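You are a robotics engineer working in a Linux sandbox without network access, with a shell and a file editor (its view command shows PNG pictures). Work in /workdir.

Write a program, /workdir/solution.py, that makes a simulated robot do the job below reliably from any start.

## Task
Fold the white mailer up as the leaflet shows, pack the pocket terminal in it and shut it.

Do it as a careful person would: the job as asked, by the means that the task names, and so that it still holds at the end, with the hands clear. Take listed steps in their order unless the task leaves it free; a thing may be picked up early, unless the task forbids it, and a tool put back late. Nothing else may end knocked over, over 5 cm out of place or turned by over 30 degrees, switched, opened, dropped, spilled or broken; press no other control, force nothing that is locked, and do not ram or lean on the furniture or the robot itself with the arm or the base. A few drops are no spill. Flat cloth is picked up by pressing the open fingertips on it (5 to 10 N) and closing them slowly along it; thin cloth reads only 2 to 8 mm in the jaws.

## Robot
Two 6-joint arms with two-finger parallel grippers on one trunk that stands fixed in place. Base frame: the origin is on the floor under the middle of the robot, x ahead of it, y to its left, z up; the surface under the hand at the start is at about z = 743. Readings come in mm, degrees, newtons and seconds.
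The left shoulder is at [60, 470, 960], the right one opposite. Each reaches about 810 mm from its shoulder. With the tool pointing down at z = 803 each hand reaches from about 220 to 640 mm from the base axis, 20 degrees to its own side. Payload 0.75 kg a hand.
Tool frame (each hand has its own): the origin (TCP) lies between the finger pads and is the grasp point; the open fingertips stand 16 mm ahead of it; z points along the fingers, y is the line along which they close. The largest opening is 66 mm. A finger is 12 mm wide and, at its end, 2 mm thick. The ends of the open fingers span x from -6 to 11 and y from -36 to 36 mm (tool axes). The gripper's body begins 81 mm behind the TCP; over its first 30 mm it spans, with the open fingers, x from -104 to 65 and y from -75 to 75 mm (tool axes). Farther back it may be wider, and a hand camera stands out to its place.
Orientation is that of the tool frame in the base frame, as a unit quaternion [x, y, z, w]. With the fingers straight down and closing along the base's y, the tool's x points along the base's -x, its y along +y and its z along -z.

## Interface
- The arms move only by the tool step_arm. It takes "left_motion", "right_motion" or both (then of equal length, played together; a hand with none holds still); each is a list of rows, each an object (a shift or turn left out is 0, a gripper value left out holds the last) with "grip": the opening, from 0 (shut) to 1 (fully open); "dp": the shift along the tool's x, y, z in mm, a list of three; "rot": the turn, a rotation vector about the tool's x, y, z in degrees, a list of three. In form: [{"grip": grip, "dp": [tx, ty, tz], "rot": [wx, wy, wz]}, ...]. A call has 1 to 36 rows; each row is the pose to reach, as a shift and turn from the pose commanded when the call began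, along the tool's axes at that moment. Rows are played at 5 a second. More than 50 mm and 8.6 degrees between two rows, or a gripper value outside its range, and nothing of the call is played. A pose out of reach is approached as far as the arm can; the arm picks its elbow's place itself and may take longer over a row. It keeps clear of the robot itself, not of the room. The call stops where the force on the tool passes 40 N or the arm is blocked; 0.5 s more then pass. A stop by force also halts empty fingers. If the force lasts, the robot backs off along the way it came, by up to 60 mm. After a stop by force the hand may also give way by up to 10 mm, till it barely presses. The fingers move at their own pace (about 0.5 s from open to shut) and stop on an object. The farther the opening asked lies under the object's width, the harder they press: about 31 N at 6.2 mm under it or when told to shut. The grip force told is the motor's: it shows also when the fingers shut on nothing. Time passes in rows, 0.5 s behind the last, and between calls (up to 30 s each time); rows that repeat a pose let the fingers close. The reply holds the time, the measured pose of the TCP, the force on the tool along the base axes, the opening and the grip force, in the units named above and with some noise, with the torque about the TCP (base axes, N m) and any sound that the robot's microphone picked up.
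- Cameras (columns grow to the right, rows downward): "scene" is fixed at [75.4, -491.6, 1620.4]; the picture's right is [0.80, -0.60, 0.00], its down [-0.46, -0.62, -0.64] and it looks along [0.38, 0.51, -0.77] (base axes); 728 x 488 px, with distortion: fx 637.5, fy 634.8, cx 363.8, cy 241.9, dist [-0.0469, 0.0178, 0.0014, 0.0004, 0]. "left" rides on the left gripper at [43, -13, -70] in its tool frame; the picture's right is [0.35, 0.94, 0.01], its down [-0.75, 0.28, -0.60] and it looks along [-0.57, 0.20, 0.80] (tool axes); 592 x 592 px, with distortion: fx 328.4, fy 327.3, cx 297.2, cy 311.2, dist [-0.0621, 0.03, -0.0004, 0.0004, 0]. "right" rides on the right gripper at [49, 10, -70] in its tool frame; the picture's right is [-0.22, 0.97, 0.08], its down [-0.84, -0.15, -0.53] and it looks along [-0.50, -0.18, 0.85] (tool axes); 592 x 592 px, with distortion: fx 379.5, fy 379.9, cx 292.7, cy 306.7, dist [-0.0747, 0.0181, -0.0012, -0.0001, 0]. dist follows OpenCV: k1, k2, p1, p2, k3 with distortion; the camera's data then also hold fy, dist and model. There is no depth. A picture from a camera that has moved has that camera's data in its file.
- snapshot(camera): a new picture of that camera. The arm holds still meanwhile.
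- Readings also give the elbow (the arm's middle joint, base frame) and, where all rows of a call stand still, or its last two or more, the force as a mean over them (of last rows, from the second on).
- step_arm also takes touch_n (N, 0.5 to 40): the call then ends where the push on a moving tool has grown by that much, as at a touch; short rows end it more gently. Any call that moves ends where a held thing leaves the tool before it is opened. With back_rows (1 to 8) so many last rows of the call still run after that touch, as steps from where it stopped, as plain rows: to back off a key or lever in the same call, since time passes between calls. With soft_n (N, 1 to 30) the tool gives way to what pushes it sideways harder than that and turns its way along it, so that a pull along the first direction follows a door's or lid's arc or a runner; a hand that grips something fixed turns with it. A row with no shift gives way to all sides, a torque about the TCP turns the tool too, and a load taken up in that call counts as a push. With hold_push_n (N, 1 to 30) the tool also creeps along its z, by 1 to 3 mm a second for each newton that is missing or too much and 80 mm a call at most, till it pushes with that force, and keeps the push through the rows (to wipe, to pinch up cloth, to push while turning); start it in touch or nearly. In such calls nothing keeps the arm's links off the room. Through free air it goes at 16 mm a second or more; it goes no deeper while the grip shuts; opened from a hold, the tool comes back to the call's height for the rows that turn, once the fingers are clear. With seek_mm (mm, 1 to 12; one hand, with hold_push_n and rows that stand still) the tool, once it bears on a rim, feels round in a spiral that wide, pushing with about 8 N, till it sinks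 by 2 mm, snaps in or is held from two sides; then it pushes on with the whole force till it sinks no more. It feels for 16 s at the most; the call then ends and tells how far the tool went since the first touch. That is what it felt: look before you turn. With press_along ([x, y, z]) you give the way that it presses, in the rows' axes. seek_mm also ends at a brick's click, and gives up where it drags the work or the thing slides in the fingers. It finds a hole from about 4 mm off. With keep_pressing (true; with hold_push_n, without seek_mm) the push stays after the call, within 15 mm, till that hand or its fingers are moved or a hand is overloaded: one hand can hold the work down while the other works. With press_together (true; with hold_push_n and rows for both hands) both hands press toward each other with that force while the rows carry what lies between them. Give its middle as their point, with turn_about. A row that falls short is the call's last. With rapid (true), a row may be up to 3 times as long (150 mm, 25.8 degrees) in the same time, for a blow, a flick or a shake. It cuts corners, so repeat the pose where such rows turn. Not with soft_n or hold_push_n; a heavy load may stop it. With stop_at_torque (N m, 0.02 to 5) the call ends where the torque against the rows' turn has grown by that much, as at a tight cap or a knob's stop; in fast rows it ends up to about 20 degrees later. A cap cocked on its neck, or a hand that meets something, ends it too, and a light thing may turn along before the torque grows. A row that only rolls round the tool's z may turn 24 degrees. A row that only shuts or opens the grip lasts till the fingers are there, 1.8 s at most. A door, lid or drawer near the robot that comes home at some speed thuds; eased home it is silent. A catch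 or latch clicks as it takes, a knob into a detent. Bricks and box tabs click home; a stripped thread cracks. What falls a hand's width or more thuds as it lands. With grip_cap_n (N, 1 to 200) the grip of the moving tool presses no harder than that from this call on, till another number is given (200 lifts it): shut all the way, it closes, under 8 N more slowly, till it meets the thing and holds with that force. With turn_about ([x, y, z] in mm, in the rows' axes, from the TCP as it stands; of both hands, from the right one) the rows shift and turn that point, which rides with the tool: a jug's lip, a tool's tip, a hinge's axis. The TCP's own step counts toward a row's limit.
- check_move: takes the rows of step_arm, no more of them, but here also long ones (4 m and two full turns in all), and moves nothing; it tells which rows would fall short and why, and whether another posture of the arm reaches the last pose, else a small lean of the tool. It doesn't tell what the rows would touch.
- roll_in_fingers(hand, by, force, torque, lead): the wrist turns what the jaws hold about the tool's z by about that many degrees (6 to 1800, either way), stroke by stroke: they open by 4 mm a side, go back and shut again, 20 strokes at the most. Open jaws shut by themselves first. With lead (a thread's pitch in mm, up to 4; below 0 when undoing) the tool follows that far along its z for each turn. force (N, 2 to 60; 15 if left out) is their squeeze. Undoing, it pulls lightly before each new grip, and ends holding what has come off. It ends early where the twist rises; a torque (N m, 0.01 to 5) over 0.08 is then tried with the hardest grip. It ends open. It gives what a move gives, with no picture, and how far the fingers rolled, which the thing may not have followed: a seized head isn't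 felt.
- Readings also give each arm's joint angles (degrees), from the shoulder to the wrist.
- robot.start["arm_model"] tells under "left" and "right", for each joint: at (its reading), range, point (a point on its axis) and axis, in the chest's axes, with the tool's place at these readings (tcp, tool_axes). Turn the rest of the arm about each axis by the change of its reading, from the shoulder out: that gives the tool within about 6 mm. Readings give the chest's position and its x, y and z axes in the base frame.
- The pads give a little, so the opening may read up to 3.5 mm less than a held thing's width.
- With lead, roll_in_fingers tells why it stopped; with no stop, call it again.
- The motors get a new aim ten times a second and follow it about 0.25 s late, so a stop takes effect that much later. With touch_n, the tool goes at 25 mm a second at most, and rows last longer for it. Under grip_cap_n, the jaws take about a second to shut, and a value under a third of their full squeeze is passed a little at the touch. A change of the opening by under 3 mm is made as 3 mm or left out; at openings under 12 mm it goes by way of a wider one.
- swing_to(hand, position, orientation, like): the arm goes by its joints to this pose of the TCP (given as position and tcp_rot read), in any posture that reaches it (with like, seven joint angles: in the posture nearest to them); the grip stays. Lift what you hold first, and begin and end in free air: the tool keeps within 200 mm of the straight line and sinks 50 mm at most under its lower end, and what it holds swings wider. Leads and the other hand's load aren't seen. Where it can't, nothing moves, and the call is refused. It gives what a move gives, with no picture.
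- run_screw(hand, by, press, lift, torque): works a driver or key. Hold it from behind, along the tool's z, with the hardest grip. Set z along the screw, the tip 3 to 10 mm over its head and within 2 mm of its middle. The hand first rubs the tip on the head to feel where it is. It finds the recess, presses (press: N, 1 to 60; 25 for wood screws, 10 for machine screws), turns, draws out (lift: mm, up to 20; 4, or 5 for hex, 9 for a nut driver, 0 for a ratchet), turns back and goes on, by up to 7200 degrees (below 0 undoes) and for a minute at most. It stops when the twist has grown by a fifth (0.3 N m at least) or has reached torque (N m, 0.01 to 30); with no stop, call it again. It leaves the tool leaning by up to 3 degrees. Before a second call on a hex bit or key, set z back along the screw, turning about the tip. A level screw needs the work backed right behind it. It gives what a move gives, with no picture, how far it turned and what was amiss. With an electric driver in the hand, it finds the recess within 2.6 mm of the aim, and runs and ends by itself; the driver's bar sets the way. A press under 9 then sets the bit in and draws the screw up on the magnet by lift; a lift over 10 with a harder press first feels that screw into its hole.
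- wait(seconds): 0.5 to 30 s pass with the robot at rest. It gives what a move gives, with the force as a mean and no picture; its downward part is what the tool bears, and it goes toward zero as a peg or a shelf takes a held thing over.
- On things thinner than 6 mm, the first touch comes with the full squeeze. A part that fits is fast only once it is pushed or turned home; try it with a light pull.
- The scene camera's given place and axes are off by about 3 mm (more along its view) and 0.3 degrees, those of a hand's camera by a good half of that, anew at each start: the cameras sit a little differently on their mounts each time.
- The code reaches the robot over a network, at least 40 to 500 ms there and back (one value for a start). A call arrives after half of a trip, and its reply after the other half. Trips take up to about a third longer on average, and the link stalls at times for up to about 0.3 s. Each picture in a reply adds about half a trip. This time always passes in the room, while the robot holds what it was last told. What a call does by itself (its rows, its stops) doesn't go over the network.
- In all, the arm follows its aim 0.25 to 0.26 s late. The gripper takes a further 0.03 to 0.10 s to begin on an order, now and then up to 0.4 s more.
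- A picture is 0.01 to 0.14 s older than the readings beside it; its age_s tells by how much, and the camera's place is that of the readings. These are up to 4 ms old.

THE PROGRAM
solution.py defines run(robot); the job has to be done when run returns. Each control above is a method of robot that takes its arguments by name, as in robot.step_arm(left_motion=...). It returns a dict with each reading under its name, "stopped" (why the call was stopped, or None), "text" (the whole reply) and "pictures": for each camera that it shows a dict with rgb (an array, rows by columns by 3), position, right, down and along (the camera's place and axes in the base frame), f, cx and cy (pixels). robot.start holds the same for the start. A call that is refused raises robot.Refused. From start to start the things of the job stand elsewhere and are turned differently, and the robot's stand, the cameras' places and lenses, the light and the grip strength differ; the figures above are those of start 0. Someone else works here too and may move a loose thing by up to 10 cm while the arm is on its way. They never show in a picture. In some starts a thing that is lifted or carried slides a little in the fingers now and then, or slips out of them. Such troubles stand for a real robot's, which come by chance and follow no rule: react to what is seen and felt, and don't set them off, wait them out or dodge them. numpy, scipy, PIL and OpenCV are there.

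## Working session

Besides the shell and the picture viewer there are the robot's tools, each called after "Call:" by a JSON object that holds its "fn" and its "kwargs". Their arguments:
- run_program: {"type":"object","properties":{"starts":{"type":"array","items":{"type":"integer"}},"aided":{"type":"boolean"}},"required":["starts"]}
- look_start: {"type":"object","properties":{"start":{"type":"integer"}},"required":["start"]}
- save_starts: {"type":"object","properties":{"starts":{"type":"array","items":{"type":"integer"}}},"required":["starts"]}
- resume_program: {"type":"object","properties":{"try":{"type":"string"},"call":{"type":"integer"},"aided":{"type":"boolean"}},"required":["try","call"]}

Start 0 reads:
time_s: 0.0
left_position: [351.1, 37.4, 1022.0]
left_tcp_rot: [0.002, 1.0, 0.01, -0.007]
left_contact_force: [0.1, 0.6, -0.8]
left_ft_torque: [0.01, -0.04, -0.01]
left_width: 66.1
left_grasp_force: 0.0
left_joint angles: [56.0, 38.6, 0.0, 39.1, 0.1, 103.8, 55.8]
left_elbow: [189.8, 276.0, 1157.1]
right_position: [352.8, -302.3, 992.1]
right_tcp_rot: [-0.002, 1.0, -0.004, -0.008]
right_contact_force: [0.5, 0.2, -0.5]
right_ft_torque: [-0.02, -0.03, 0.02]
right_width: 66.1
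right_grasp_force: 0.0
right_joint angles: [29.8, -2.0, 0.0, 105.5, 0.0, 77.5, 29.5]
right_elbow: [103.2, -445.9, 1261.8]
chest position: [-0.1, -0.0, 960.1]
chest axes: [[1.0, 0.0003, 0.0], [-0.0003, 1.0, 0.0], [0.0, 0.0, 1.0]]
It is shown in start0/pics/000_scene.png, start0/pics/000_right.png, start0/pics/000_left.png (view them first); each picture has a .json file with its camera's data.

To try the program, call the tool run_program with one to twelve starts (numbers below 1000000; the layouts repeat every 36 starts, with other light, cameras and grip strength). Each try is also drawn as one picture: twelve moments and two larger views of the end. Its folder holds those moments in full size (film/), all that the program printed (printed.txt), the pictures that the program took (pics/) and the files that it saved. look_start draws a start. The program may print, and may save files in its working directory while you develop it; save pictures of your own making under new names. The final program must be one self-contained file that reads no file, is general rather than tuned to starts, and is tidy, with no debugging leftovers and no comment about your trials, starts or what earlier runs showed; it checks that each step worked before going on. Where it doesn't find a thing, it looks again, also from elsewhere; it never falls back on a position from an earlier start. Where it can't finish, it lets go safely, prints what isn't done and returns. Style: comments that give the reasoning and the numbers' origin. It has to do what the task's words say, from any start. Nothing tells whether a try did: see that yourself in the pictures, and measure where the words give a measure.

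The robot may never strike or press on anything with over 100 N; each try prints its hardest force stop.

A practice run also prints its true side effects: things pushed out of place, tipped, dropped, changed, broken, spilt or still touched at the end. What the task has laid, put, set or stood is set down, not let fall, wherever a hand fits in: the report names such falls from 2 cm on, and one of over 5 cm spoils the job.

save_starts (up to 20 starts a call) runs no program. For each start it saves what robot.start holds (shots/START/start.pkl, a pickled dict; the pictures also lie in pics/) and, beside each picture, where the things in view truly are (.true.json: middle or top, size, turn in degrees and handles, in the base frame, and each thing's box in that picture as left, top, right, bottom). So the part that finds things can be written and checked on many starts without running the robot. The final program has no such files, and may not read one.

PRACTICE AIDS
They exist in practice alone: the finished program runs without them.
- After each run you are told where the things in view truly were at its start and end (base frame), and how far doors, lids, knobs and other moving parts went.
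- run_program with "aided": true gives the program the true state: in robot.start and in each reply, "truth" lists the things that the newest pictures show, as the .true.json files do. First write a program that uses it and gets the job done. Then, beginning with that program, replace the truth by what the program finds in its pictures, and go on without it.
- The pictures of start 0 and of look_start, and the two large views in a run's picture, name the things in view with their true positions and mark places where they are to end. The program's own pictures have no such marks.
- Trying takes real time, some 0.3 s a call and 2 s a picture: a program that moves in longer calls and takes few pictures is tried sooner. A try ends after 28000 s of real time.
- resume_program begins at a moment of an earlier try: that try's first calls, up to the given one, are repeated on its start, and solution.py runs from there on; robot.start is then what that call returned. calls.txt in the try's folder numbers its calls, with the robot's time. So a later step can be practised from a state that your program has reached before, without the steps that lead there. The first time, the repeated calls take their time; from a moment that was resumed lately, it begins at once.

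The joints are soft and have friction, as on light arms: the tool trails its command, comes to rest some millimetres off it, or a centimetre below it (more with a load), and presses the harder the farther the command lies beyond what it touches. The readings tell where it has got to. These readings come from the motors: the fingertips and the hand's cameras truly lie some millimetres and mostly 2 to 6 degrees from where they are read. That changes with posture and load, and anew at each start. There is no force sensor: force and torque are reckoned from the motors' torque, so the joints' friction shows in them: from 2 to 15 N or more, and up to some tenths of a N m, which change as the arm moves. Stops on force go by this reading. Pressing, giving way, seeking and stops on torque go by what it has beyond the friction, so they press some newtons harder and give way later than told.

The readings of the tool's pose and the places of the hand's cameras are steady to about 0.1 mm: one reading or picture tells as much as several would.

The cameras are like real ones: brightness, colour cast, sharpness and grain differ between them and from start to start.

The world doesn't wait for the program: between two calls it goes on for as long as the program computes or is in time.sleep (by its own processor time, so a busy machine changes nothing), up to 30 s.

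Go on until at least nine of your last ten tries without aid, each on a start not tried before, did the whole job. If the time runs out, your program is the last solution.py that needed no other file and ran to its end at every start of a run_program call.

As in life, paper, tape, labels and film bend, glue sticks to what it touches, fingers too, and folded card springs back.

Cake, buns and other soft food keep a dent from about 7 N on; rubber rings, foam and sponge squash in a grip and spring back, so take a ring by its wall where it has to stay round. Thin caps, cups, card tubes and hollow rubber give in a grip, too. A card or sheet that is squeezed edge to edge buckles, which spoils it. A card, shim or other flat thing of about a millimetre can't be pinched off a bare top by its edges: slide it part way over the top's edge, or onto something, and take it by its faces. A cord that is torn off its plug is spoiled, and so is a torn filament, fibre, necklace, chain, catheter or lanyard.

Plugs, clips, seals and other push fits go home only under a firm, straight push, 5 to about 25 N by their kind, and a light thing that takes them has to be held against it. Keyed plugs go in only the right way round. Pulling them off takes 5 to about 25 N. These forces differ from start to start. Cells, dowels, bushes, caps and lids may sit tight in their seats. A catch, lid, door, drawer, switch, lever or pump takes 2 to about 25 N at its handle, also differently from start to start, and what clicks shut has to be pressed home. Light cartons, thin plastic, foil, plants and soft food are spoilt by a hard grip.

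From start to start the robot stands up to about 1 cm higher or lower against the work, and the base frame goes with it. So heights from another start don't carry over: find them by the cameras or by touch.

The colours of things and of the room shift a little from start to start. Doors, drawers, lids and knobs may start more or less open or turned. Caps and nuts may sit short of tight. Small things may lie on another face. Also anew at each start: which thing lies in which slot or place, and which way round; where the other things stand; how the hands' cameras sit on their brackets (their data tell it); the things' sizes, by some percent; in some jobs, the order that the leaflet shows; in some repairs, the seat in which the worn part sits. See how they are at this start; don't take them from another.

```bash
cd /workdir && ls -laR . | head -50 && cat start0/pics/*.json; nproc; python3 -V
```

```text
.:
total 16
drwxr-xr-x  4 agent agent 4096 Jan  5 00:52 .
drwxr-xr-x 22 root  root  4096 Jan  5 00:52 ..
drwxr-xr-x  2 agent agent 4096 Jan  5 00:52 pics
drwxr-xr-x  3 agent agent 4096 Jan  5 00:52 start0

./pics:
total 8
drwxr-xr-x 2 agent agent 4096 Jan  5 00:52 .
drwxr-xr-x 4 agent agent 4096 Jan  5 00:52 ..

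./start0:
total 12
drwxr-xr-x 3 agent agent 4096 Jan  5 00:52 .
drwxr-xr-x 4 agent agent 4096 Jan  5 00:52 ..
drwxr-xr-x 2 agent agent 4096 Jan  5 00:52 pics

./start0/pics:
total 1360
drwxr-xr-x 2 agent agent   4096 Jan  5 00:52 .
drwxr-xr-x 3 agent agent   4096 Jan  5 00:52 ..
-rw-r--r-- 1 agent agent    269 Jan  1  1970 000_left.json
-rw-r--r-- 1 agent agent 444538 Jan  1  1970 000_left.png
-rw-r--r-- 1 agent agent    278 Jan  1  1970 000_right.json
-rw-r--r-- 1 agent agent 432250 Jan  1  1970 000_right.png
-rw-r--r-- 1 agent agent    272 Jan  1  1970 000_scene.json
-rw-r--r-- 1 agent agent 491141 Jan  1  1970 000_scene.png
{"position": [308.5, 23.0, 1091.6], "right": [-0.3409, 0.94, 0.0138], "down": [0.756, 0.2654, 0.5982], "along": [0.5587, 0.2144, -0.8012], "f": 328.4, "cx": 297.2, "cy": 311.2, "fy": 327.3, "dist": [-0.0621, 0.03, -0.0004, 0.0004, 0], "model": "radial", "age_s": 0.026}{"position": [306.7, -291.6, 1062.5], "right": [0.2198, 0.9713, -0.0903], "down": [0.8442, -0.143, 0.5166], "along": [0.4889, -0.1899, -0.8515], "f": 379.5, "cx": 292.7, "cy": 306.7, "fy": 379.9, "dist": [-0.0747, 0.0181, -0.0012, -0.0001, 0], "model": "radial", "age_s": 0.044}{"position": [75.4, -491.6, 1620.4], "right": [0.8022, -0.597, 0.0], "down": [-0.4606, -0.619, -0.6362], "along": [0.3798, 0.5103, -0.7716], "f": 637.5, "cx": 363.8, "cy": 241.9, "fy": 634.8, "dist": [-0.0469, 0.0178, 0.0014, 0.0004, 0], "model": "radial", "age_s": 0.032}2
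Python 3.13.15
```

View /workdir/start0/pics/000_scene.png

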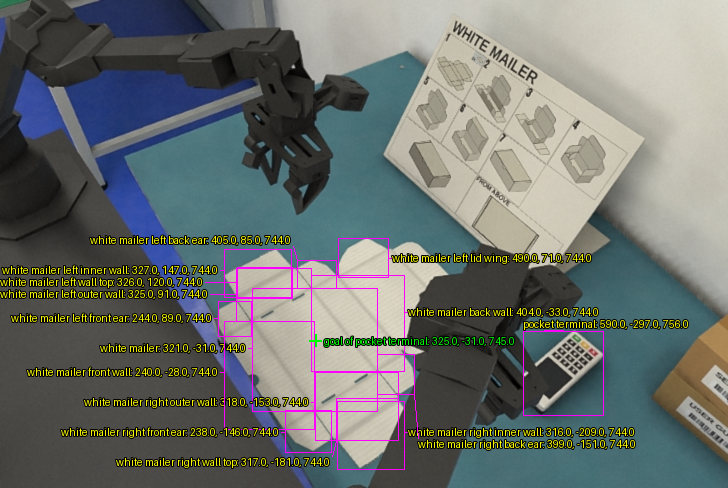

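View /workdir/start0/pics/000_right.png

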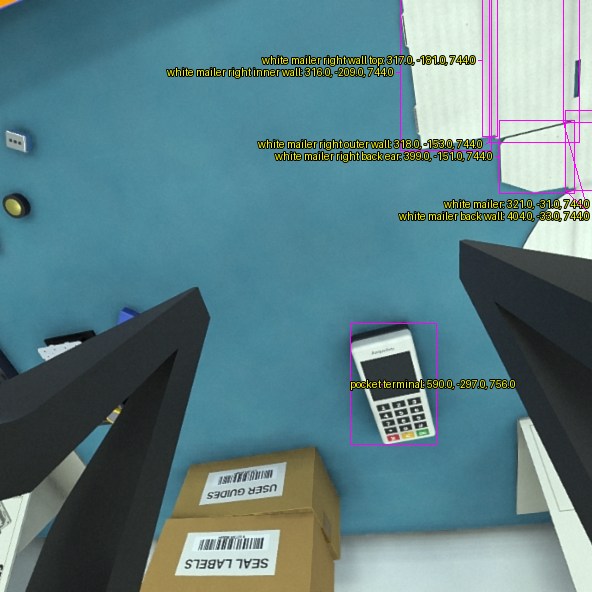

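View /workdir/start0/pics/000_left.png

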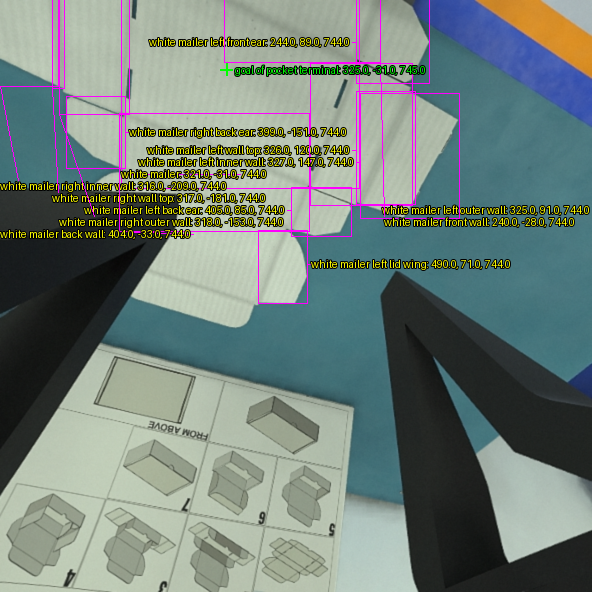

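Call:
{"fn": "save_starts", "kwargs": {"starts": [0,1,2,3,4,5,6,7,8,9,10,11,12,13,14,15,16,17,18,19]}}

```text
shots/0: start.pkl, pics/000_scene.true.json, pics/000_right.true.json, pics/000_left.true.json
shots/1: start.pkl, pics/000_scene.true.json, pics/000_right.true.json, pics/000_left.true.json
shots/2: start.pkl, pics/000_scene.true.json, pics/000_right.true.json, pics/000_left.true.json
shots/3: start.pkl, pics/000_scene.true.json, pics/000_right.true.json, pics/000_left.true.json
shots/4: start.pkl, pics/000_scene.true.json, pics/000_right.true.json, pics/000_left.true.json
shots/5: start.pkl, pics/000_scene.true.json, pics/000_right.true.json, pics/000_left.true.json
shots/6: start.pkl, pics/000_scene.true.json, pics/000_right.true.json, pics/000_left.true.json
shots/7: start.pkl, pics/000_scene.true.json, pics/000_right.true.json, pics/000_left.true.json
shots/8: start.pkl, pics/000_scene.true.json, pics/000_right.true.json, pics/000_left.true.json
shots/9: start.pkl, pics/000_scene.true.json, pics/000_right.true.json, pics/000_left.true.json
shots/10: start.pkl, pics/000_scene.true.json, pics/000_right.true.json, pics/000_left.true.json
shots/11: start.pkl, pics/000_scene.true.json, pics/000_right.true.json, pics/000_left.true.json
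shots/12: start.pkl, pics/000_scene.true.json, pics/000_right.true.json, pics/000_left.true.json
shots/13: start.pkl, pics/000_scene.true.json, pics/000_right.true.json, pics/000_left.true.json
shots/14: start.pkl, pics/000_scene.true.json, pics/000_right.true.json, pics/000_left.true.json
shots/15: start.pkl, pics/000_scene.true.json, pics/000_right.true.json, pics/000_left.true.json
shots/16: start.pkl, pics/000_scene.true.json, pics/000_right.true.json, pics/000_left.true.json
shots/17: start.pkl, pics/000_scene.true.json, pics/000_right.true.json, pics/000_left.true.json
shots/18: start.pkl, pics/000_scene.true.json, pics/000_right.true.json, pics/000_left.true.json
shots/19: start.pkl, pics/000_scene.true.json, pics/000_right.true.json, pics/000_left.true.json
```

Call:
{"fn": "save_starts", "kwargs": {"starts": [20,21,22,23,24,25,26,27,28,29,30,31,32,33,34,35]}}

```text
shots/20: start.pkl, pics/000_scene.true.json, pics/000_right.true.json, pics/000_left.true.json
shots/21: start.pkl, pics/000_scene.true.json, pics/000_right.true.json, pics/000_left.true.json
shots/22: start.pkl, pics/000_scene.true.json, pics/000_right.true.json, pics/000_left.true.json
shots/23: start.pkl, pics/000_scene.true.json, pics/000_right.true.json, pics/000_left.true.json
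shots/24: start.pkl, pics/000_scene.true.json, pics/000_right.true.json, pics/000_left.true.json
shots/25: start.pkl, pics/000_scene.true.json, pics/000_right.true.json, pics/000_left.true.json
shots/26: start.pkl, pics/000_scene.true.json, pics/000_right.true.json, pics/000_left.true.json
shots/27: start.pkl, pics/000_scene.true.json, pics/000_right.true.json, pics/000_left.true.json
shots/28: start.pkl, pics/000_scene.true.json, pics/000_right.true.json, pics/000_left.true.json
shots/29: start.pkl, pics/000_scene.true.json, pics/000_right.true.json, pics/000_left.true.json
shots/30: start.pkl, pics/000_scene.true.json, pics/000_right.true.json, pics/000_left.true.json
shots/31: start.pkl, pics/000_scene.true.json, pics/000_right.true.json, pics/000_left.true.json
shots/32: start.pkl, pics/000_scene.true.json, pics/000_right.true.json, pics/000_left.true.json
shots/33: start.pkl, pics/000_scene.true.json, pics/000_right.true.json, pics/000_left.true.json
shots/34: start.pkl, pics/000_scene.true.json, pics/000_right.true.json, pics/000_left.true.json
shots/35: start.pkl, pics/000_scene.true.json, pics/000_right.true.json, pics/000_left.true.json
```

```bash
cd /workdir && ls shots/0/pics; cat shots/0/pics/000_scene.true.json; echo; python3 -c "
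import pickle
d=pickle.load(open('shots/0/start.pkl','rb'))
for k,v in d.items():
    if k=='pictures':
        for c,p in v.items(): print(c,{a:(b if a!='rgb' else b.shape) for a,b in p.items()})
    else: print(k,v)
"; pip list 2>/dev/null
```

```text
000_left.json
000_left.png
000_left.true.json
000_right.json
000_right.png
000_right.true.json
000_scene.json
000_scene.png
000_scene.true.json
{"time_s": 0.0, "things": [{"name": "white mailer", "centre": [321.0, -31.0, 744.0], "size": [191.0, 112.0, 2.0], "yaw": -92.0, "tilt": 0, "foot_top_z": [743.0, 745.0], "box": [252, 288, 377, 411]}, {"name": "pocket terminal", "centre": [590.0, -297.0, 756.0], "size": [58.0, 140.0, 27.0], "yaw": 93.0, "tilt": 0, "foot_top_z": [743.0, 770.0], "box": [523, 331, 603, 415]}, {"name": "white mailer inside", "top": [325.0, -31.0, 745.0], "size": [152.0, 86.0], "yaw": -92.0}, {"name": "white mailer right inner wall", "centre": [316.0, -209.0, 744.0], "handles": [[316.0, -227.0, 744.0]], "moves": "turns", "axis": [-1.0, 0.03, 0.0], "pivot": [317.0, -183.0, 744.0], "now": 0.0, "shut_open": [90.0, 0.0], "box": [337, 401, 404, 469]}, {"name": "white mailer right wall top", "centre": [317.0, -181.0, 744.0], "moves": "turns", "axis": [-1.0, 0.03, 0.0], "pivot": [317.0, -178.0, 744.0], "now": 0.0, "shut_open": [90.0, 0.0], "box": [336, 398, 398, 440]}, {"name": "white mailer left outer wall", "centre": [325.0, 91.0, 744.0], "moves": "turns", "axis": [1.0, -0.03, 0.0], "pivot": [324.0, 65.0, 744.0], "now": 0.0, "shut_open": [90.0, 0.0], "box": [236, 268, 311, 321]}, {"name": "white mailer left back ear", "centre": [405.0, 85.0, 744.0], "handles": [[402.0, 104.0, 744.0]], "moves": "turns", "axis": [1.0, -0.03, 0.0], "pivot": [407.0, 60.0, 744.0], "now": 0.0, "shut_open": [90.0, 0.0], "box": [297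, 260, 336, 288]}, {"name": "white mailer right outer wall", "centre": [318.0, -153.0, 744.0], "moves": "turns", "axis": [-1.0, 0.03, 0.0], "pivot": [319.0, -126.0, 744.0], "now": 0.0, "shut_open": [90.0, 0.0], "box": [315, 372, 398, 440]}, {"name": "white mailer left wall top", "centre": [326.0, 120.0, 744.0], "moves": "turns", "axis": [1.0, -0.03, 0.0], "pivot": [326.0, 117.0, 744.0], "now": 0.0, "shut_open": [90.0, 0.0], "box": [237, 267, 292, 298]}, {"name": "white mailer back wall", "centre": [404.0, -33.0, 744.0], "moves": "turns", "axis": [-0.03, -1.0, 0.0], "pivot": [377.0, -32.0, 744.0], "now": -0.0, "shut_open": [90.0, 0.0], "box": [311, 275, 404, 371]}, {"name": "white mailer right back ear", "centre": [399.0, -151.0, 744.0], "handles": [[394.0, -170.0, 744.0]], "moves": "turns", "axis": [-1.0, 0.03, 0.0], "pivot": [401.0, -126.0, 744.0], "now": 0.0, "shut_open": [90.0, 0.0], "box": [377, 354, 414, 394]}, {"name": "white mailer left inner wall", "centre": [327.0, 147.0, 744.0], "handles": [[327.0, 165.0, 744.0]], "moves": "turns", "axis": [1.0, -0.03, 0.0], "pivot": [326.0, 122.0, 744.0], "now": 0.0, "shut_open": [90.0, 0.0], "box": [224, 249, 291, 297]}, {"name": "white mailer left front ear", "centre": [244.0, 89.0, 744.0], "handles": [[249.0, 109.0, 744.0]], "moves": "turns", "axis": [1.0, -0.03, 0.0], "pivot": [242.0, 65.0, 744.0], "now": -0.0, "shut_open": [90.0, 0.0], "box": [218, 301, 251, 336]}, {"name": "white mailer front wall", "centre": [240.0, -28.0, 744.0], "moves": "turns", "axis": [0.03, 1.0, 0.0], "pivot": [266.0, -29.0, 744.0], "now": 0.0, "shut_open": [90.0, 0.0], "box": [224, 321, 314, 429]}, {"name": "white mailer left lid wing", "centre": [490.0, 71.0, 744.0], "handles": [[502.0, 88.0, 744.0]], "moves": "turns", "axis": [1.0, -0.03, 0.0],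 "pivot": [486.0, 52.0, 744.0], "now": 0.0, "shut_open": [90.0, 0.0], "box": [338, 238, 388, 277]}, {"name": "white mailer right front ear", "centre": [238.0, -146.0, 744.0], "handles": [[241.0, -166.0, 744.0]], "moves": "turns", "axis": [-1.0, 0.03, 0.0], "pivot": [236.0, -122.0, 744.0], "now": -0.0, "shut_open": [90.0, 0.0], "box": [285, 410, 331, 452]}]}
stopped None
text time_s: 0.0
left_position: [351.1, 37.4, 1022.0]
left_tcp_rot: [0.002, 1.0, 0.01, -0.007]
left_contact_force: [0.1, 0.6, -0.8]
left_ft_torque: [0.01, -0.04, -0.01]
left_width: 66.1
left_grasp_force: 0.0
left_joint angles: [56.0, 38.6, 0.0, 39.1, 0.1, 103.8, 55.8]
left_elbow: [189.8, 276.0, 1157.1]
right_position: [352.8, -302.3, 992.1]
right_tcp_rot: [-0.002, 1.0, -0.004, -0.008]
right_contact_force: [0.5, 0.2, -0.5]
right_ft_torque: [-0.02, -0.03, 0.02]
right_width: 66.1
right_grasp_force: 0.0
right_joint angles: [29.8, -2.0, 0.0, 105.5, 0.0, 77.5, 29.5]
right_elbow: [103.2, -445.9, 1261.8]
chest position: [-0.1, -0.0, 960.1]
chest axes: [[1.0, 0.0003, 0.0], [-0.0003, 1.0, 0.0], [0.0, 0.0, 1.0]]
time_s 0.0
left_position [351.1, 37.4, 1022.0]
left_tcp_rot [0.002, 1.0, 0.01, -0.007]
left_contact_force [0.1, 0.6, -0.8]
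left_ft_torque [0.01, -0.04, -0.01]
left_width 66.1
left_grasp_force 0.0
left_joint angles [56.0, 38.6, 0.0, 39.1, 0.1, 103.8, 55.8]
left_elbow [189.8, 276.0, 1157.1]
right_position [352.8, -302.3, 992.1]
right_tcp_rot [-0.002, 1.0, -0.004, -0.008]
right_contact_force [0.5, 0.2, -0.5]
right_ft_torque [-0.02, -0.03, 0.02]
right_width 66.1
right_grasp_force 0.0
right_joint angles [29.8, -2.0, 0.0, 105.5, 0.0, 77.5, 29.5]
right_elbow [103.2, -445.9, 1261.8]
chest position [-0.1, -0.0, 960.1]
chest axes [[1.0, 0.0003, 0.0], [-0.0003, 1.0, 0.0], [0.0, 0.0, 1.0]]
scene {'position': array([  75.4, -491.6, 1620.4]), 'right': array([ 0.8022, -0.597 ,  0.    ]), 'down': array([-0.4606, -0.619 , -0.6362]), 'along': array([ 0.3798,  0.5103, -0.7716]), 'f': 637.5, 'cx': 363.8, 'cy': 241.9, 'fy': 634.8, 'dist': array([-0.0469,  0.0178,  0.0014,  0.0004,  0.    ]), 'model': 'radial', 'age_s': 0.032, 'rgb': (488, 728, 3)}
right {'position': array([ 306.7, -291.6, 1062.5]), 'right': array([ 0.2198,  0.9713, -0.0903]), 'down': array([ 0.8442, -0.143 ,  0.5166]), 'along': array([ 0.4889, -0.1899, -0.8515]), 'f': 379.5, 'cx': 292.7, 'cy': 306.7, 'fy': 379.9, 'dist': array([-0.0747,  0.0181, -0.0012, -0.0001,  0.    ]), 'model': 'radial', 'age_s': 0.044, 'rgb': (592, 592, 3)}
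left {'position': array([ 308.5,   23. , 1091.6]), 'right': array([-0.3409,  0.94  ,  0.0138]), 'down': array([0.756 , 0.2654, 0.5982]), 'along': array([ 0.5587,  0.2144, -0.8012]), 'f': 328.4, 'cx': 297.2, 'cy': 311.2, 'fy': 327.3, 'dist': array([-0.0621,  0.03  , -0.0004,  0.0004,  0.    ]), 'model': 'radial', 'age_s': 0.026, 'rgb': (592, 592, 3)}
arm_model {'left': {'at': [56.05, 38.55, 0.0, 39.1, 0.08, 103.81, 55.75], 'range': [[-175.0, 175.0], [-104.0, 70.0], [0.0, 0.0], [2.0, 178.0], [-175.0, 175.0], [-105.0, 126.0], [-175.0, 175.0]], 'point': [[60.0, 470.0, -48.1], [60.0, 470.0, 0.0], [60.0, 470.0, 0.0], [190.4, 276.3, 197.5], [299.6, 114.2, 240.3], [354.1, 33.2, 261.7], [352.5, 35.3, 156.9]], 'axis': [[0.0, 0.0, -1.0], [0.8295, 0.5585, 0.0], [0.0, 0.0, 0.0], [0.8295, 0.5585, 0.0], [-0.5456, 0.8103, -0.2138], [0.8297, 0.5583, -0.0013], [0.0153, -0.0205, 0.9997]], 'slides': [False, False, False, False, False, False, False], 'tcp': [351.1, 37.3, 62.0], 'tool_axes': [[-0.9999, 0.0045, 0.0146], [0.0048, 0.9998, 0.0204], [-0.0145, 0.0205, -0.9997]]}, 'right': {'at': [29.78, -1.96, 0.0, 105.47, 0.0, 77.54, 29.53], 'range': [[-175.0, 175.0], [-104.0, 70.0], [0.0, 0.0], [2.0, 178.0], [-175.0, 175.0], [-105.0, 126.0], [-175.0, 175.0]], 'point': [[60.0, -470.0, -48.0], [60.0, -470.0, 0.0], [60.0, -470.0, 0.0], [102.8, -445.5, 301.9], [271.5, -349.0, 255.1], [355.9, -300.7, 231.7], [354.3, -301.6, 127.0]], 'axis': [[0.0, 0.0, 1.0], [-0.4966, 0.868, 0.0], [0.0, 0.0, 0.0], [-0.4966, 0.868, 0.0], [0.8439, 0.4829, -0.2337], [-0.4966, 0.868, 0.0], [-0.016, -0.0091, -0.9998]], 'slides': [False, False, False, False, False, False, False], 'tcp': [352.8, -302.5, 32.0], 'tool_axes': [[-0.9999, -0.0034, 0.0152], [-0.0035, 1.0, -0.0091], [-0.0152, -0.0091, -0.9998]]}}
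```

```bash
cd /workdir && python3 -c "
import json,glob
for s in range(36):
    T={}
    for c in ['scene','left','right']:
        for t in json.load(open(f'shots/{s}/pics/000_{c}.true.json'))['things']: T[t['name']]=t
    m=T.get('white mailer');p=T.get('pocket terminal')
    print(s,m and (m['centre'],m['size'],m['yaw']),p and (p['centre'],p['size'],p['yaw'],p['tilt']),len(T), [k for k in T if 'white mailer' not in k and k!='pocket terminal'])
"
python3 -c "
import cv2,numpy as np
for k in range(3):
    ims=[cv2.imread(f'/workdir/shots/{s}/pics/000_scene.png') for s in range(12*k,12*k+12)]
    ims=[cv2.resize(i,(640,429)) for i in ims]
    cv2.imwrite(f'/workdir/pics/all{k}.png',np.vstack([np.hstack(ims[i*3:i*3+3]) for i in range(4)]))
"; python3 -c "import scipy,cv2,numpy;print(scipy.__version__,cv2.__version__,numpy.__version__)"; python3 -c "import matplotlib"; python3 -c "import mujoco"; which gcc g++; free -g
```

```text
0 ([321.0, -31.0, 744.0], [191.0, 112.0, 2.0], -92.0) ([590.0, -297.0, 756.0], [58.0, 140.0, 27.0], 93.0, 0) 16 []
1 ([397.0, 310.0, 739.0], [191.0, 112.0, 2.0], -84.0) ([419.0, -98.0, 752.0], [58.0, 140.0, 27.0], -144.0, 0) 16 []
2 ([354.0, 124.0, 741.0], [191.0, 112.0, 2.0], -56.0) ([385.0, -125.0, 754.0], [58.0, 140.0, 27.0], -30.0, 1) 16 []
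3 ([309.0, 117.0, 741.0], [191.0, 112.0, 2.0], -107.0) ([332.0, -164.0, 754.0], [58.0, 140.0, 27.0], 24.0, 0) 16 []
4 ([351.0, 109.0, 735.0], [191.0, 112.0, 2.0], -82.0) ([511.0, -162.0, 748.0], [58.0, 140.0, 27.0], -94.0, 0) 16 ['aerial frame', 'stripe reader', 'round speaker', 'lower shell', 'tested board', 'board rest']
5 ([355.0, 263.0, 733.0], [191.0, 112.0, 2.0], -75.0) ([487.0, -62.0, 746.0], [58.0, 140.0, 27.0], 104.0, 0) 16 []
6 ([319.0, 235.0, 735.0], [191.0, 112.0, 2.0], -118.0) ([417.0, -48.0, 748.0], [58.0, 140.0, 27.0], -93.0, 0) 16 []
7 ([307.0, 104.0, 738.0], [191.0, 112.0, 2.0], -66.0) ([545.0, -146.0, 750.0], [58.0, 140.0, 27.0], 122.0, 0) 16 []
8 ([371.0, 144.0, 731.0], [191.0, 112.0, 2.0], -84.0) ([486.0, -106.0, 744.0], [58.0, 140.0, 27.0], -89.0, 0) 16 []
9 ([321.0, 180.0, 742.0], [191.0, 112.0, 2.0], -66.0) ([347.0, -83.0, 754.0], [58.0, 140.0, 27.0], -133.0, 0) 16 []
10 ([351.0, 158.0, 748.0], [191.0, 112.0, 2.0], -90.0) ([478.0, -153.0, 760.0], [58.0, 140.0, 27.0], 125.0, 0) 16 []
11 ([345.0, 222.0, 739.0], [191.0, 112.0, 2.0], -109.0) ([436.0, -29.0, 751.0], [58.0, 140.0, 27.0], -25.0, 0) 16 ['lower shell', 'tested board', 'board rest', 'aerial frame', 'round speaker']
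12 ([397.0, 233.0, 731.0], [191.0, 112.0, 2.0], -96.0) ([550.0, -153.0, 744.0], [58.0, 140.0, 27.0], -24.0, 0) 16 []
13 ([278.0, 50.0, 732.0], [191.0, 112.0, 2.0], -106.0) ([392.0, -216.0, 745.0], [58.0, 140.0, 27.0], 18.0, 0) 16 []
14 ([349.0, 243.0, 741.0], [191.0, 112.0, 2.0], -97.0) ([374.0, -191.0, 753.0], [58.0, 140.0, 27.0], -163.0, 0) 16 []
15 ([394.0, 155.0, 739.0], [191.0, 112.0, 2.0], -139.0) ([522.0, -189.0, 752.0], [58.0, 140.0, 27.0], 35.0, 0) 16 ['aerial frame', 'lower shell', 'round speaker', 'stripe reader', 'tested board']
16 ([340.0, 171.0, 742.0], [191.0, 112.0, 2.0], -92.0) ([446.0, -170.0, 755.0], [58.0, 140.0, 27.0], -47.0, 0) 16 ['mailer leaflet']
17 ([344.0, 25.0, 745.0], [191.0, 112.0, 2.0], -104.0) ([520.0, -249.0, 758.0], [58.0, 140.0, 27.0], 157.0, 0) 16 []
18 ([276.0, 90.0, 733.0], [191.0, 112.0, 2.0], -95.0) ([385.0, -209.0, 745.0], [58.0, 140.0, 27.0], 168.0, 0) 16 []
19 ([296.0, 256.0, 731.0], [191.0, 112.0, 2.0], -91.0) ([368.0, -71.0, 744.0], [58.0, 140.0, 27.0], 140.0, 0) 16 []
20 ([340.0, 124.0, 750.0], [191.0, 112.0, 2.0], -87.0) ([526.0, -317.0, 762.0], [58.0, 140.0, 27.0], -94.0, 0) 16 []
21 ([329.0, 51.0, 740.0], [191.0, 112.0, 2.0], -108.0) ([445.0, -104.0, 755.0], [58.0, 140.0, 27.0], -81.0, 0) 16 []
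22 ([392.0, 195.0, 734.0], [191.0, 112.0, 2.0], -63.0) ([523.0, -139.0, 746.0], [58.0, 140.0, 27.0], 106.0, 0) 16 ['aerial frame', 'lower shell']
23 ([339.0, 168.0, 739.0], [191.0, 112.0, 2.0], -97.0) ([457.0, -158.0, 752.0], [58.0, 140.0, 27.0], 91.0, 0) 16 []
24 ([320.0, 55.0, 746.0], [191.0, 112.0, 2.0], -129.0) ([376.0, -177.0, 760.0], [58.0, 140.0, 27.0], -89.0, 1) 16 []
25 ([350.0, 199.0, 737.0], [191.0, 112.0, 2.0], -73.0) ([411.0, -252.0, 749.0], [58.0, 140.0, 27.0], -44.0, 0) 16 []
26 ([319.0, 159.0, 745.0], [191.0, 112.0, 2.0], -116.0) ([472.0, -108.0, 757.0], [58.0, 140.0, 27.0], -26.0, 0) 16 []
27 ([313.0, 202.0, 741.0], [191.0, 112.0, 2.0], -77.0) ([513.0, 25.0, 754.0], [58.0, 140.0, 27.0], -119.0, 0) 16 []
28 ([301.0, 129.0, 739.0], [191.0, 112.0, 2.0], -91.0) ([369.0, -178.0, 751.0], [58.0, 140.0, 27.0], 101.0, 0) 16 []
29 ([352.0, 146.0, 748.0], [191.0, 112.0, 2.0], -87.0) ([343.0, -97.0, 761.0], [58.0, 140.0, 27.0], 70.0, 2) 16 []
30 ([380.0, 271.0, 732.0], [191.0, 112.0, 2.0], -92.0) ([329.0, -143.0, 744.0], [58.0, 140.0, 27.0], 3.0, 0) 16 []
31 ([277.0, 40.0, 741.0], [191.0, 112.0, 2.0], -76.0) ([502.0, -148.0, 754.0], [58.0, 140.0, 27.0], -152.0, 0) 16 []
32 ([433.0, 206.0, 733.0], [191.0, 112.0, 2.0], -66.0) ([641.0, -107.0, 746.0], [58.0, 140.0, 27.0], -89.0, 0) 16 ['lower shell', 'tested board', 'board rest', 'aerial frame', 'stripe reader']
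33 ([255.0, 202.0, 732.0], [191.0, 112.0, 2.0], -83.0) ([342.0, -176.0, 744.0], [58.0, 140.0, 27.0], 93.0, 0) 16 []
34 ([315.0, 120.0, 744.0], [191.0, 112.0, 2.0], -64.0) ([423.0, -258.0, 757.0], [58.0, 140.0, 27.0], -134.0, 0) 16 []
35 ([259.0, 124.0, 733.0], [191.0, 112.0, 2.0], -99.0) ([417.0, -110.0, 745.0], [58.0, 140.0, 27.0], 106.0, 0) 16 []
1.16.1 4.12.0 2.3.5
               total        used        free      shared  buff/cache   available
Mem:               3           0           3           0           0           3
Swap:              0           0           0Traceback (most recent call last):
  File "<string>", line 1, in <module>
    import matplotlib
ModuleNotFoundError: No module named 'matplotlib'
which: no gcc in (/usr/local/sbin:/usr/local/bin:/usr/sbin:/usr/bin:/sbin:/bin)
which: no g++ in (/usr/local/sbin:/usr/local/bin:/usr/sbin:/usr/bin:/sbin:/bin)
```

View /workdir/pics/all0.png

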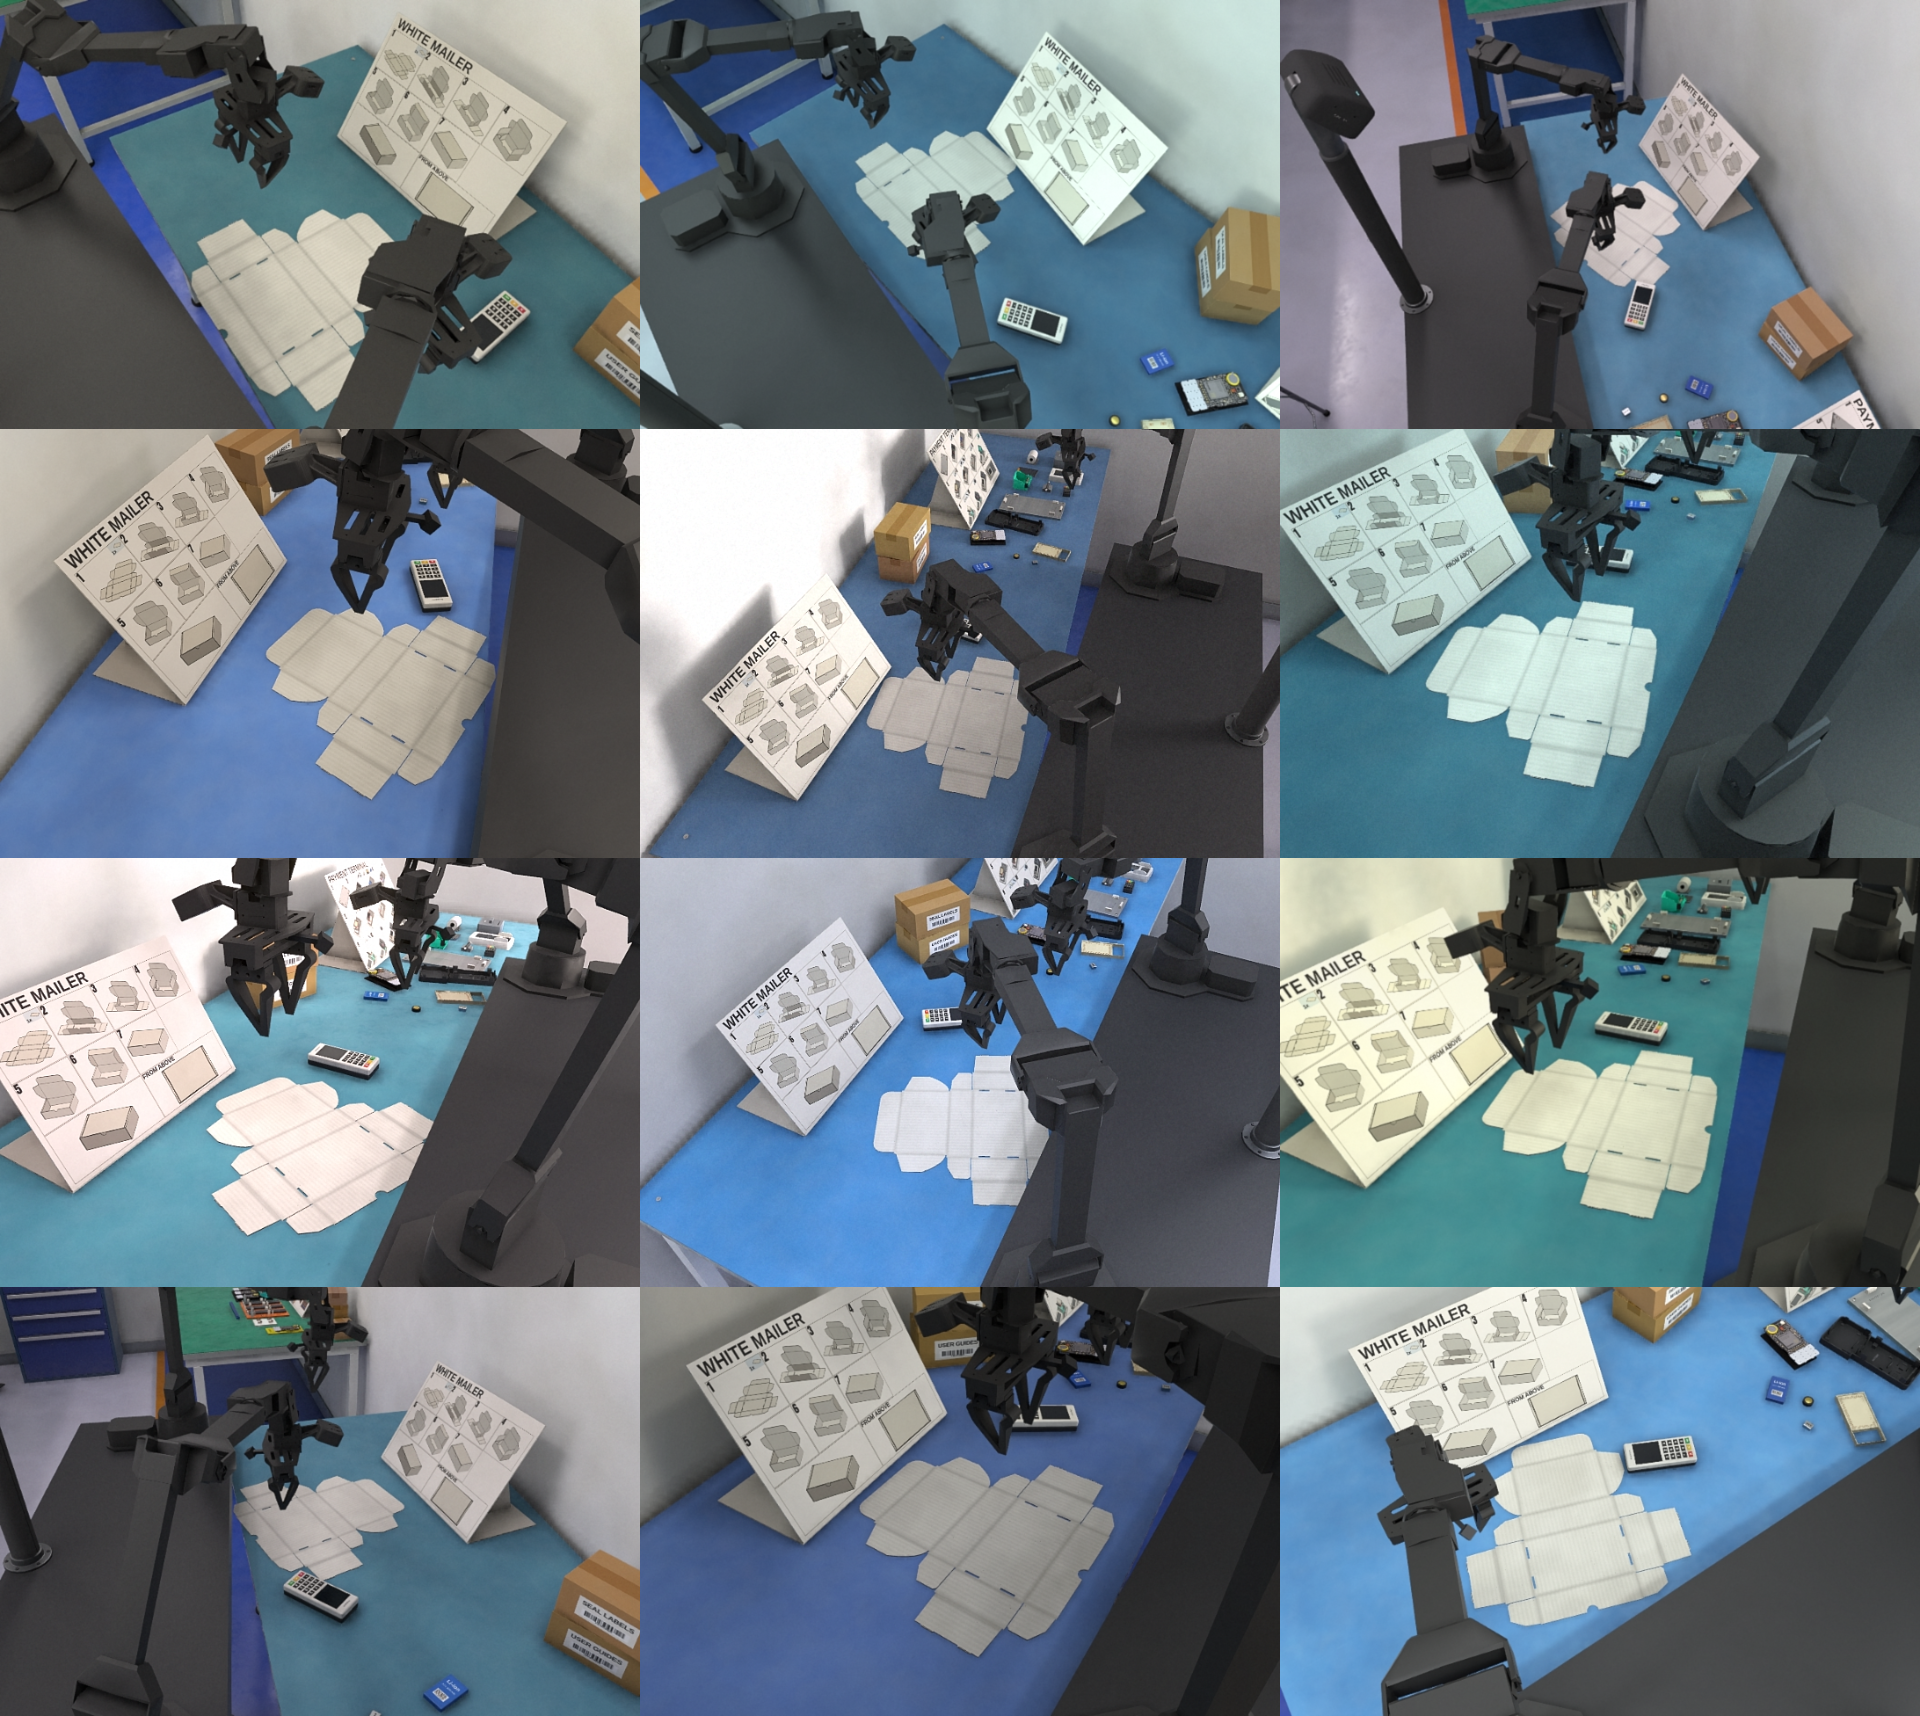

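```bash
cd /workdir && python3 -c "
import json,glob
T={}
for s in range(36):
    for c in ['scene','left','right']:
        for t in json.load(open(f'shots/{s}/pics/000_{c}.true.json'))['things']:
            if t['name'] not in T: T[t['name']]=(s,t)
for k,(s,t) in T.items():
    if s!=0: print(s,t)
import pickle
for s in range(36):
    d=pickle.load(open(f'shots/{s}/start.pkl','rb'))
    p=d['pictures']['scene']
    print(s,p['position'],p['f'],p['rgb'].shape,d['left_position'],d['right_position'],d['chest position'],d['arm_model']['left']['point'][1])
"
python3 -c "
import cv2,numpy as np
a=cv2.imread('/workdir/shots/0/pics/000_left.png')[330:,:370]
a=cv2.resize(a[::-1,::-1],None,fx=3.5,fy=3.5,interpolation=cv2.INTER_CUBIC)
cv2.imwrite('/workdir/pics/leaf.png',a)
"
```

```text
1 {'name': 'white mailer right lid wing', 'centre': [572.0, 221.0, 739.0], 'handles': [[586.0, 205.0, 739.0]], 'moves': 'turns', 'axis': [-0.99, -0.1, 0.0], 'pivot': [567.0, 239.0, 739.0], 'now': 0.0, 'shut_open': [90.0, 0.0], 'box': [391, 202, 425, 229]}
2 {'name': 'white mailer lid', 'centre': [488.0, 216.0, 741.0], 'moves': 'turns', 'axis': [0.57, -0.82, 0.0], 'pivot': [443.0, 185.0, 741.0], 'now': 0.0, 'shut_open': [90.0, 0.0], 'box': [382, 212, 447, 267]}
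4 {'name': 'aerial frame', 'centre': [365.0, -620.0, 739.0], 'size': [57.0, 113.0, 10.0], 'yaw': -94.0, 'tilt': 0, 'foot_top_z': [734.0, 744.0], 'box': [446, 129, 490, 152]}
4 {'name': 'stripe reader', 'centre': [400.0, -545.0, 738.0], 'size': [13.0, 17.0, 9.0], 'yaw': -62.0, 'tilt': 0, 'foot_top_z': [734.0, 743.0], 'box': [445, 150, 453, 155]}
4 {'name': 'round speaker', 'centre': [465.0, -556.0, 738.0], 'size': [20.0, 20.0, 8.0], 'yaw': -50.0, 'tilt': 0, 'foot_top_z': [734.0, 742.0], 'box': [425, 141, 432, 148]}
4 {'name': 'lower shell', 'centre': [528.0, -740.0, 746.0], 'size': [85.0, 196.0, 25.0], 'yaw': -94.0, 'tilt': 0, 'foot_top_z': [734.0, 759.0], 'box': [392, 91, 459, 122]}
4 {'name': 'tested board', 'centre': [585.0, -616.0, 754.0], 'size': [57.0, 113.0, 11.0], 'yaw': -67.0, 'tilt': 0, 'foot_top_z': [749.0, 760.0], 'box': [376, 115, 416, 127]}
4 {'name': 'board rest', 'centre': [585.0, -616.0, 741.0], 'size': [64.0, 118.0, 15.0], 'yaw': -67.0, 'tilt': 0, 'foot_top_z': [734.0, 749.0], 'box': [375, 119, 416, 132]}
8 {'name': 'white mailer tuck flap', 'centre': [611.0, 171.0, 731.0], 'handles': [[626.0, 172.0, 731.0]], 'moves': 'turns', 'axis': [0.11, -0.99, 0.0], 'pivot': [588.0, 168.0, 731.0], 'now': -0.0, 'shut_open': [90.0, 0.0], 'box': [230, 241, 296, 308]}
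16 {'name': 'mailer leaflet', 'centre': [703.0, 321.0, 874.0], 'size': [420.0, 193.0, 265.0], 'yaw': -84.0, 'tilt': 0, 'foot_top_z': [741.0, 1007.0], 'box': [68, 100, 284, 347]}
0 [  75.4 -491.6 1620.4] 637.5 (488, 728, 3) [351.1, 37.4, 1022.0] [352.8, -302.3, 992.1] [-0.1, -0.0, 960.1] [60.0, 470.0, 0.0]
1 [  -7.3 -375.5 1882.6] 637.5 (488, 728, 3) [308.6, 354.7, 1065.4] [282.9, 38.8, 938.2] [-0.0, -0.2, 960.0] [60.0, 470.0, 0.0]
2 [ 115.7 -845.6 2165.9] 637.5 (488, 728, 3) [376.5, 258.2, 1045.8] [284.7, -43.2, 1022.7] [0.1, -0.0, 960.2] [60.0, 470.0, 0.0]
3 [ 272.4  665.7 1434.8] 576.8 (488, 728, 3) [369.3, 245.5, 1071.0] [332.7, -115.4, 1001.7] [-0.0, 0.0, 960.2] [60.0, 470.0, 0.0]
4 [ 108.4  897.1 1801.8] 631.0 (488, 728, 3) [389.9, 237.8, 1045.5] [349.7, -686.7, 970.2] [0.1, -0.0, 960.0] [60.0, 470.0, 0.0]
5 [  96.5  794.1 1360.9] 575.3 (488, 728, 3) [325.5, 318.1, 990.0] [287.1, -0.4, 1055.5] [0.0, -0.0, 960.1] [60.0, 470.0, 0.0]
6 [  75.1  877.3 1318.1] 619.1 (488, 728, 3) [344.9, 378.7, 1057.4] [286.6, -0.4, 987.5] [0.1, 0.0, 960.1] [60.0, 470.0, 0.0]
7 [  29.6  851.6 1744.9] 670.0 (488, 728, 3) [319.0, 153.2, 1048.5] [270.3, -103.0, 1055.2] [-0.0, 0.1, 959.8] [60.0, 470.0, 0.0]
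8 [ 178.5  817.6 1315.6] 622.0 (488, 728, 3) [444.7, 342.4, 970.4] [278.2, -76.8, 1061.2] [-0.1, 0.0, 959.9] [60.0, 470.0, 0.0]
9 [ 243.6 -899.3 1515.8] 650.3 (488, 728, 3) [383.2, 327.2, 1032.1] [285.9, 0.7, 941.5] [0.1, 0.2, 959.9] [60.0, 470.0, 0.0]
10 [ 114.   706.2 1376. ] 637.9 (488, 728, 3) [349.5, 227.8, 1009.3] [342.2, -80.7, 981.3] [0.0, -0.1, 960.2] [60.0, 470.0, 0.0]
11 [  11.6  390.7 1715.2] 631.2 (488, 728, 3) [389.8, 392.2, 977.4] [399.1, -590.6, 927.4] [-0.0, -0.1, 960.1] [60.0, 470.0, 0.0]
12 [ 153.4 1119.5 1498.5] 637.5 (488, 728, 3) [399.7, 383.5, 1051.5] [348.8, -35.7, 961.9] [-0.0, 0.1, 959.9] [60.0, 470.0, 0.0]
13 [-166.9  436.4 1351.4] 600.3 (488, 728, 3) [389.0, 151.5, 964.3] [369.8, -193.9, 1010.3] [0.1, -0.1, 960.0] [60.0, 470.0, 0.0]
14 [  27.4  750.8 1864.1] 643.9 (488, 728, 3) [396.5, 347.4, 1018.7] [286.8, -4.6, 1008.0] [-0.1, -0.2, 960.0] [60.0, 470.0, 0.0]
15 [ 255.8  473.9 1666.8] 456.1 (488, 728, 3) [357.3, 217.8, 1032.6] [360.0, -670.4, 957.2] [-0.1, 0.1, 960.0] [60.0, 470.0, 0.0]
16 [-129.3  882.9 1753.2] 643.9 (488, 728, 3) [462.7, 340.3, 974.8] [349.0, -41.0, 994.2] [0.2, 0.1, 960.2] [60.0, 470.0, 0.0]
17 [ -14.8 -407.  1585.9] 643.9 (488, 728, 3) [333.8, 116.6, 1050.3] [362.0, -207.1, 993.2] [-0.1, -0.1, 960.0] [60.0, 470.0, 0.0]
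18 [ 223.2  620.  1465. ] 580.3 (488, 728, 3) [325.1, 140.6, 1019.4] [278.2, -76.0, 1038.7] [0.1, -0.1, 960.1] [60.0, 470.0, 0.0]
19 [  98.2  784.3 1411.1] 627.7 (488, 728, 3) [343.2, 370.6, 1045.7] [283.0, 37.1, 930.6] [-0.0, 0.0, 960.1] [60.0, 470.0, 0.0]
20 [ 178.6  626.7 1496.6] 464.0 (488, 728, 3) [363.5, 206.1, 1049.2] [318.2, -153.5, 1044.5] [-0.1, -0.1, 960.0] [60.0, 470.0, 0.0]
21 [  52.9  626.7 1409.5] 663.4 (488, 728, 3) [330.4, 124.0, 987.0] [332.4, -118.1, 976.0] [-0.0, -0.1, 960.1] [60.0, 470.0, 0.0]
22 [ 168.4 -672.8 1708.6] 448.8 (488, 728, 3) [354.1, 276.5, 1025.9] [380.3, -641.5, 1044.1] [0.0, -0.0, 959.9] [60.0, 470.0, 0.0]
23 [ 178.5  757.3 1391.4] 600.1 (488, 728, 3) [350.8, 228.0, 1068.0] [347.4, -53.4, 993.3] [-0.0, 0.2, 959.9] [60.0, 470.0, 0.0]
24 [ -662.  -1286.2  2180.7] 631.2 (488, 728, 3) [334.6, 115.5, 1005.5] [363.7, -205.4, 1040.4] [0.1, 0.2, 960.1] [60.0, 470.0, 0.0]
25 [-257.1 -737.4 2180.1] 656.8 (488, 728, 3) [345.2, 235.8, 1023.1] [347.0, -52.1, 990.9] [0.0, -0.2, 960.0] [60.0, 470.0, 0.0]
26 [  37.4  673.3 1364.6] 637.5 (488, 728, 3) [349.2, 230.9, 1069.5] [285.7, -35.5, 1068.4] [0.1, 0.0, 960.2] [60.0, 470.0, 0.0]
27 [  47.4  836.7 1363.1] 656.8 (488, 728, 3) [307.7, 332.9, 1067.7] [349.7, -30.5, 972.3] [-0.1, 0.0, 959.8] [60.0, 470.0, 0.0]
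28 [ 258.7 -590.4 1379.9] 622.0 (488, 728, 3) [366.1, 272.4, 1005.4] [277.2, -79.4, 1069.3] [0.2, -0.0, 960.0] [60.0, 470.0, 0.0]
29 [ 214.3  591.3 1602.9] 573.7 (488, 728, 3) [354.7, 220.8, 1029.3] [280.7, -62.6, 1028.0] [0.1, -0.0, 959.9] [60.0, 470.0, 0.0]
30 [ -32.5 -165.8 1578.1] 502.4 (488, 728, 3) [386.9, 429.2, 1063.6] [285.1, 17.3, 931.9] [0.1, -0.1, 959.9] [60.0, 470.0, 0.0]
31 [  79.4 -984.4 1502.8] 650.3 (488, 728, 3) [377.7, 177.7, 980.5] [325.1, -136.3, 1009.3] [0.0, 0.2, 959.9] [60.0, 470.0, 0.0]
32 [-116.4 -680.  1601.7] 611.2 (488, 728, 3) [338.3, 245.6, 1042.2] [379.6, -641.1, 1012.1] [-0.1, -0.1, 959.7] [60.0, 470.0, 0.0]
33 [ 152.   830.7 1382. ] 600.2 (488, 728, 3) [410.3, 362.6, 1009.3] [351.4, 15.6, 956.8] [-0.0, 0.1, 959.9] [60.0, 470.0, 0.0]
34 [  -8.4 1286.5 1830.4] 663.4 (488, 728, 3) [377.2, 178.5, 989.0] [322.7, -143.9, 1052.3] [-0.2, -0.1, 960.0] [60.0, 470.0, 0.0]
35 [ 114.9   60.3 1686.3] 489.3 (488, 728, 3) [341.5, 241.3, 1003.4] [349.5, -32.8, 992.0] [0.0, -0.0, 960.0] [60.0, 470.0, 0.0]
```

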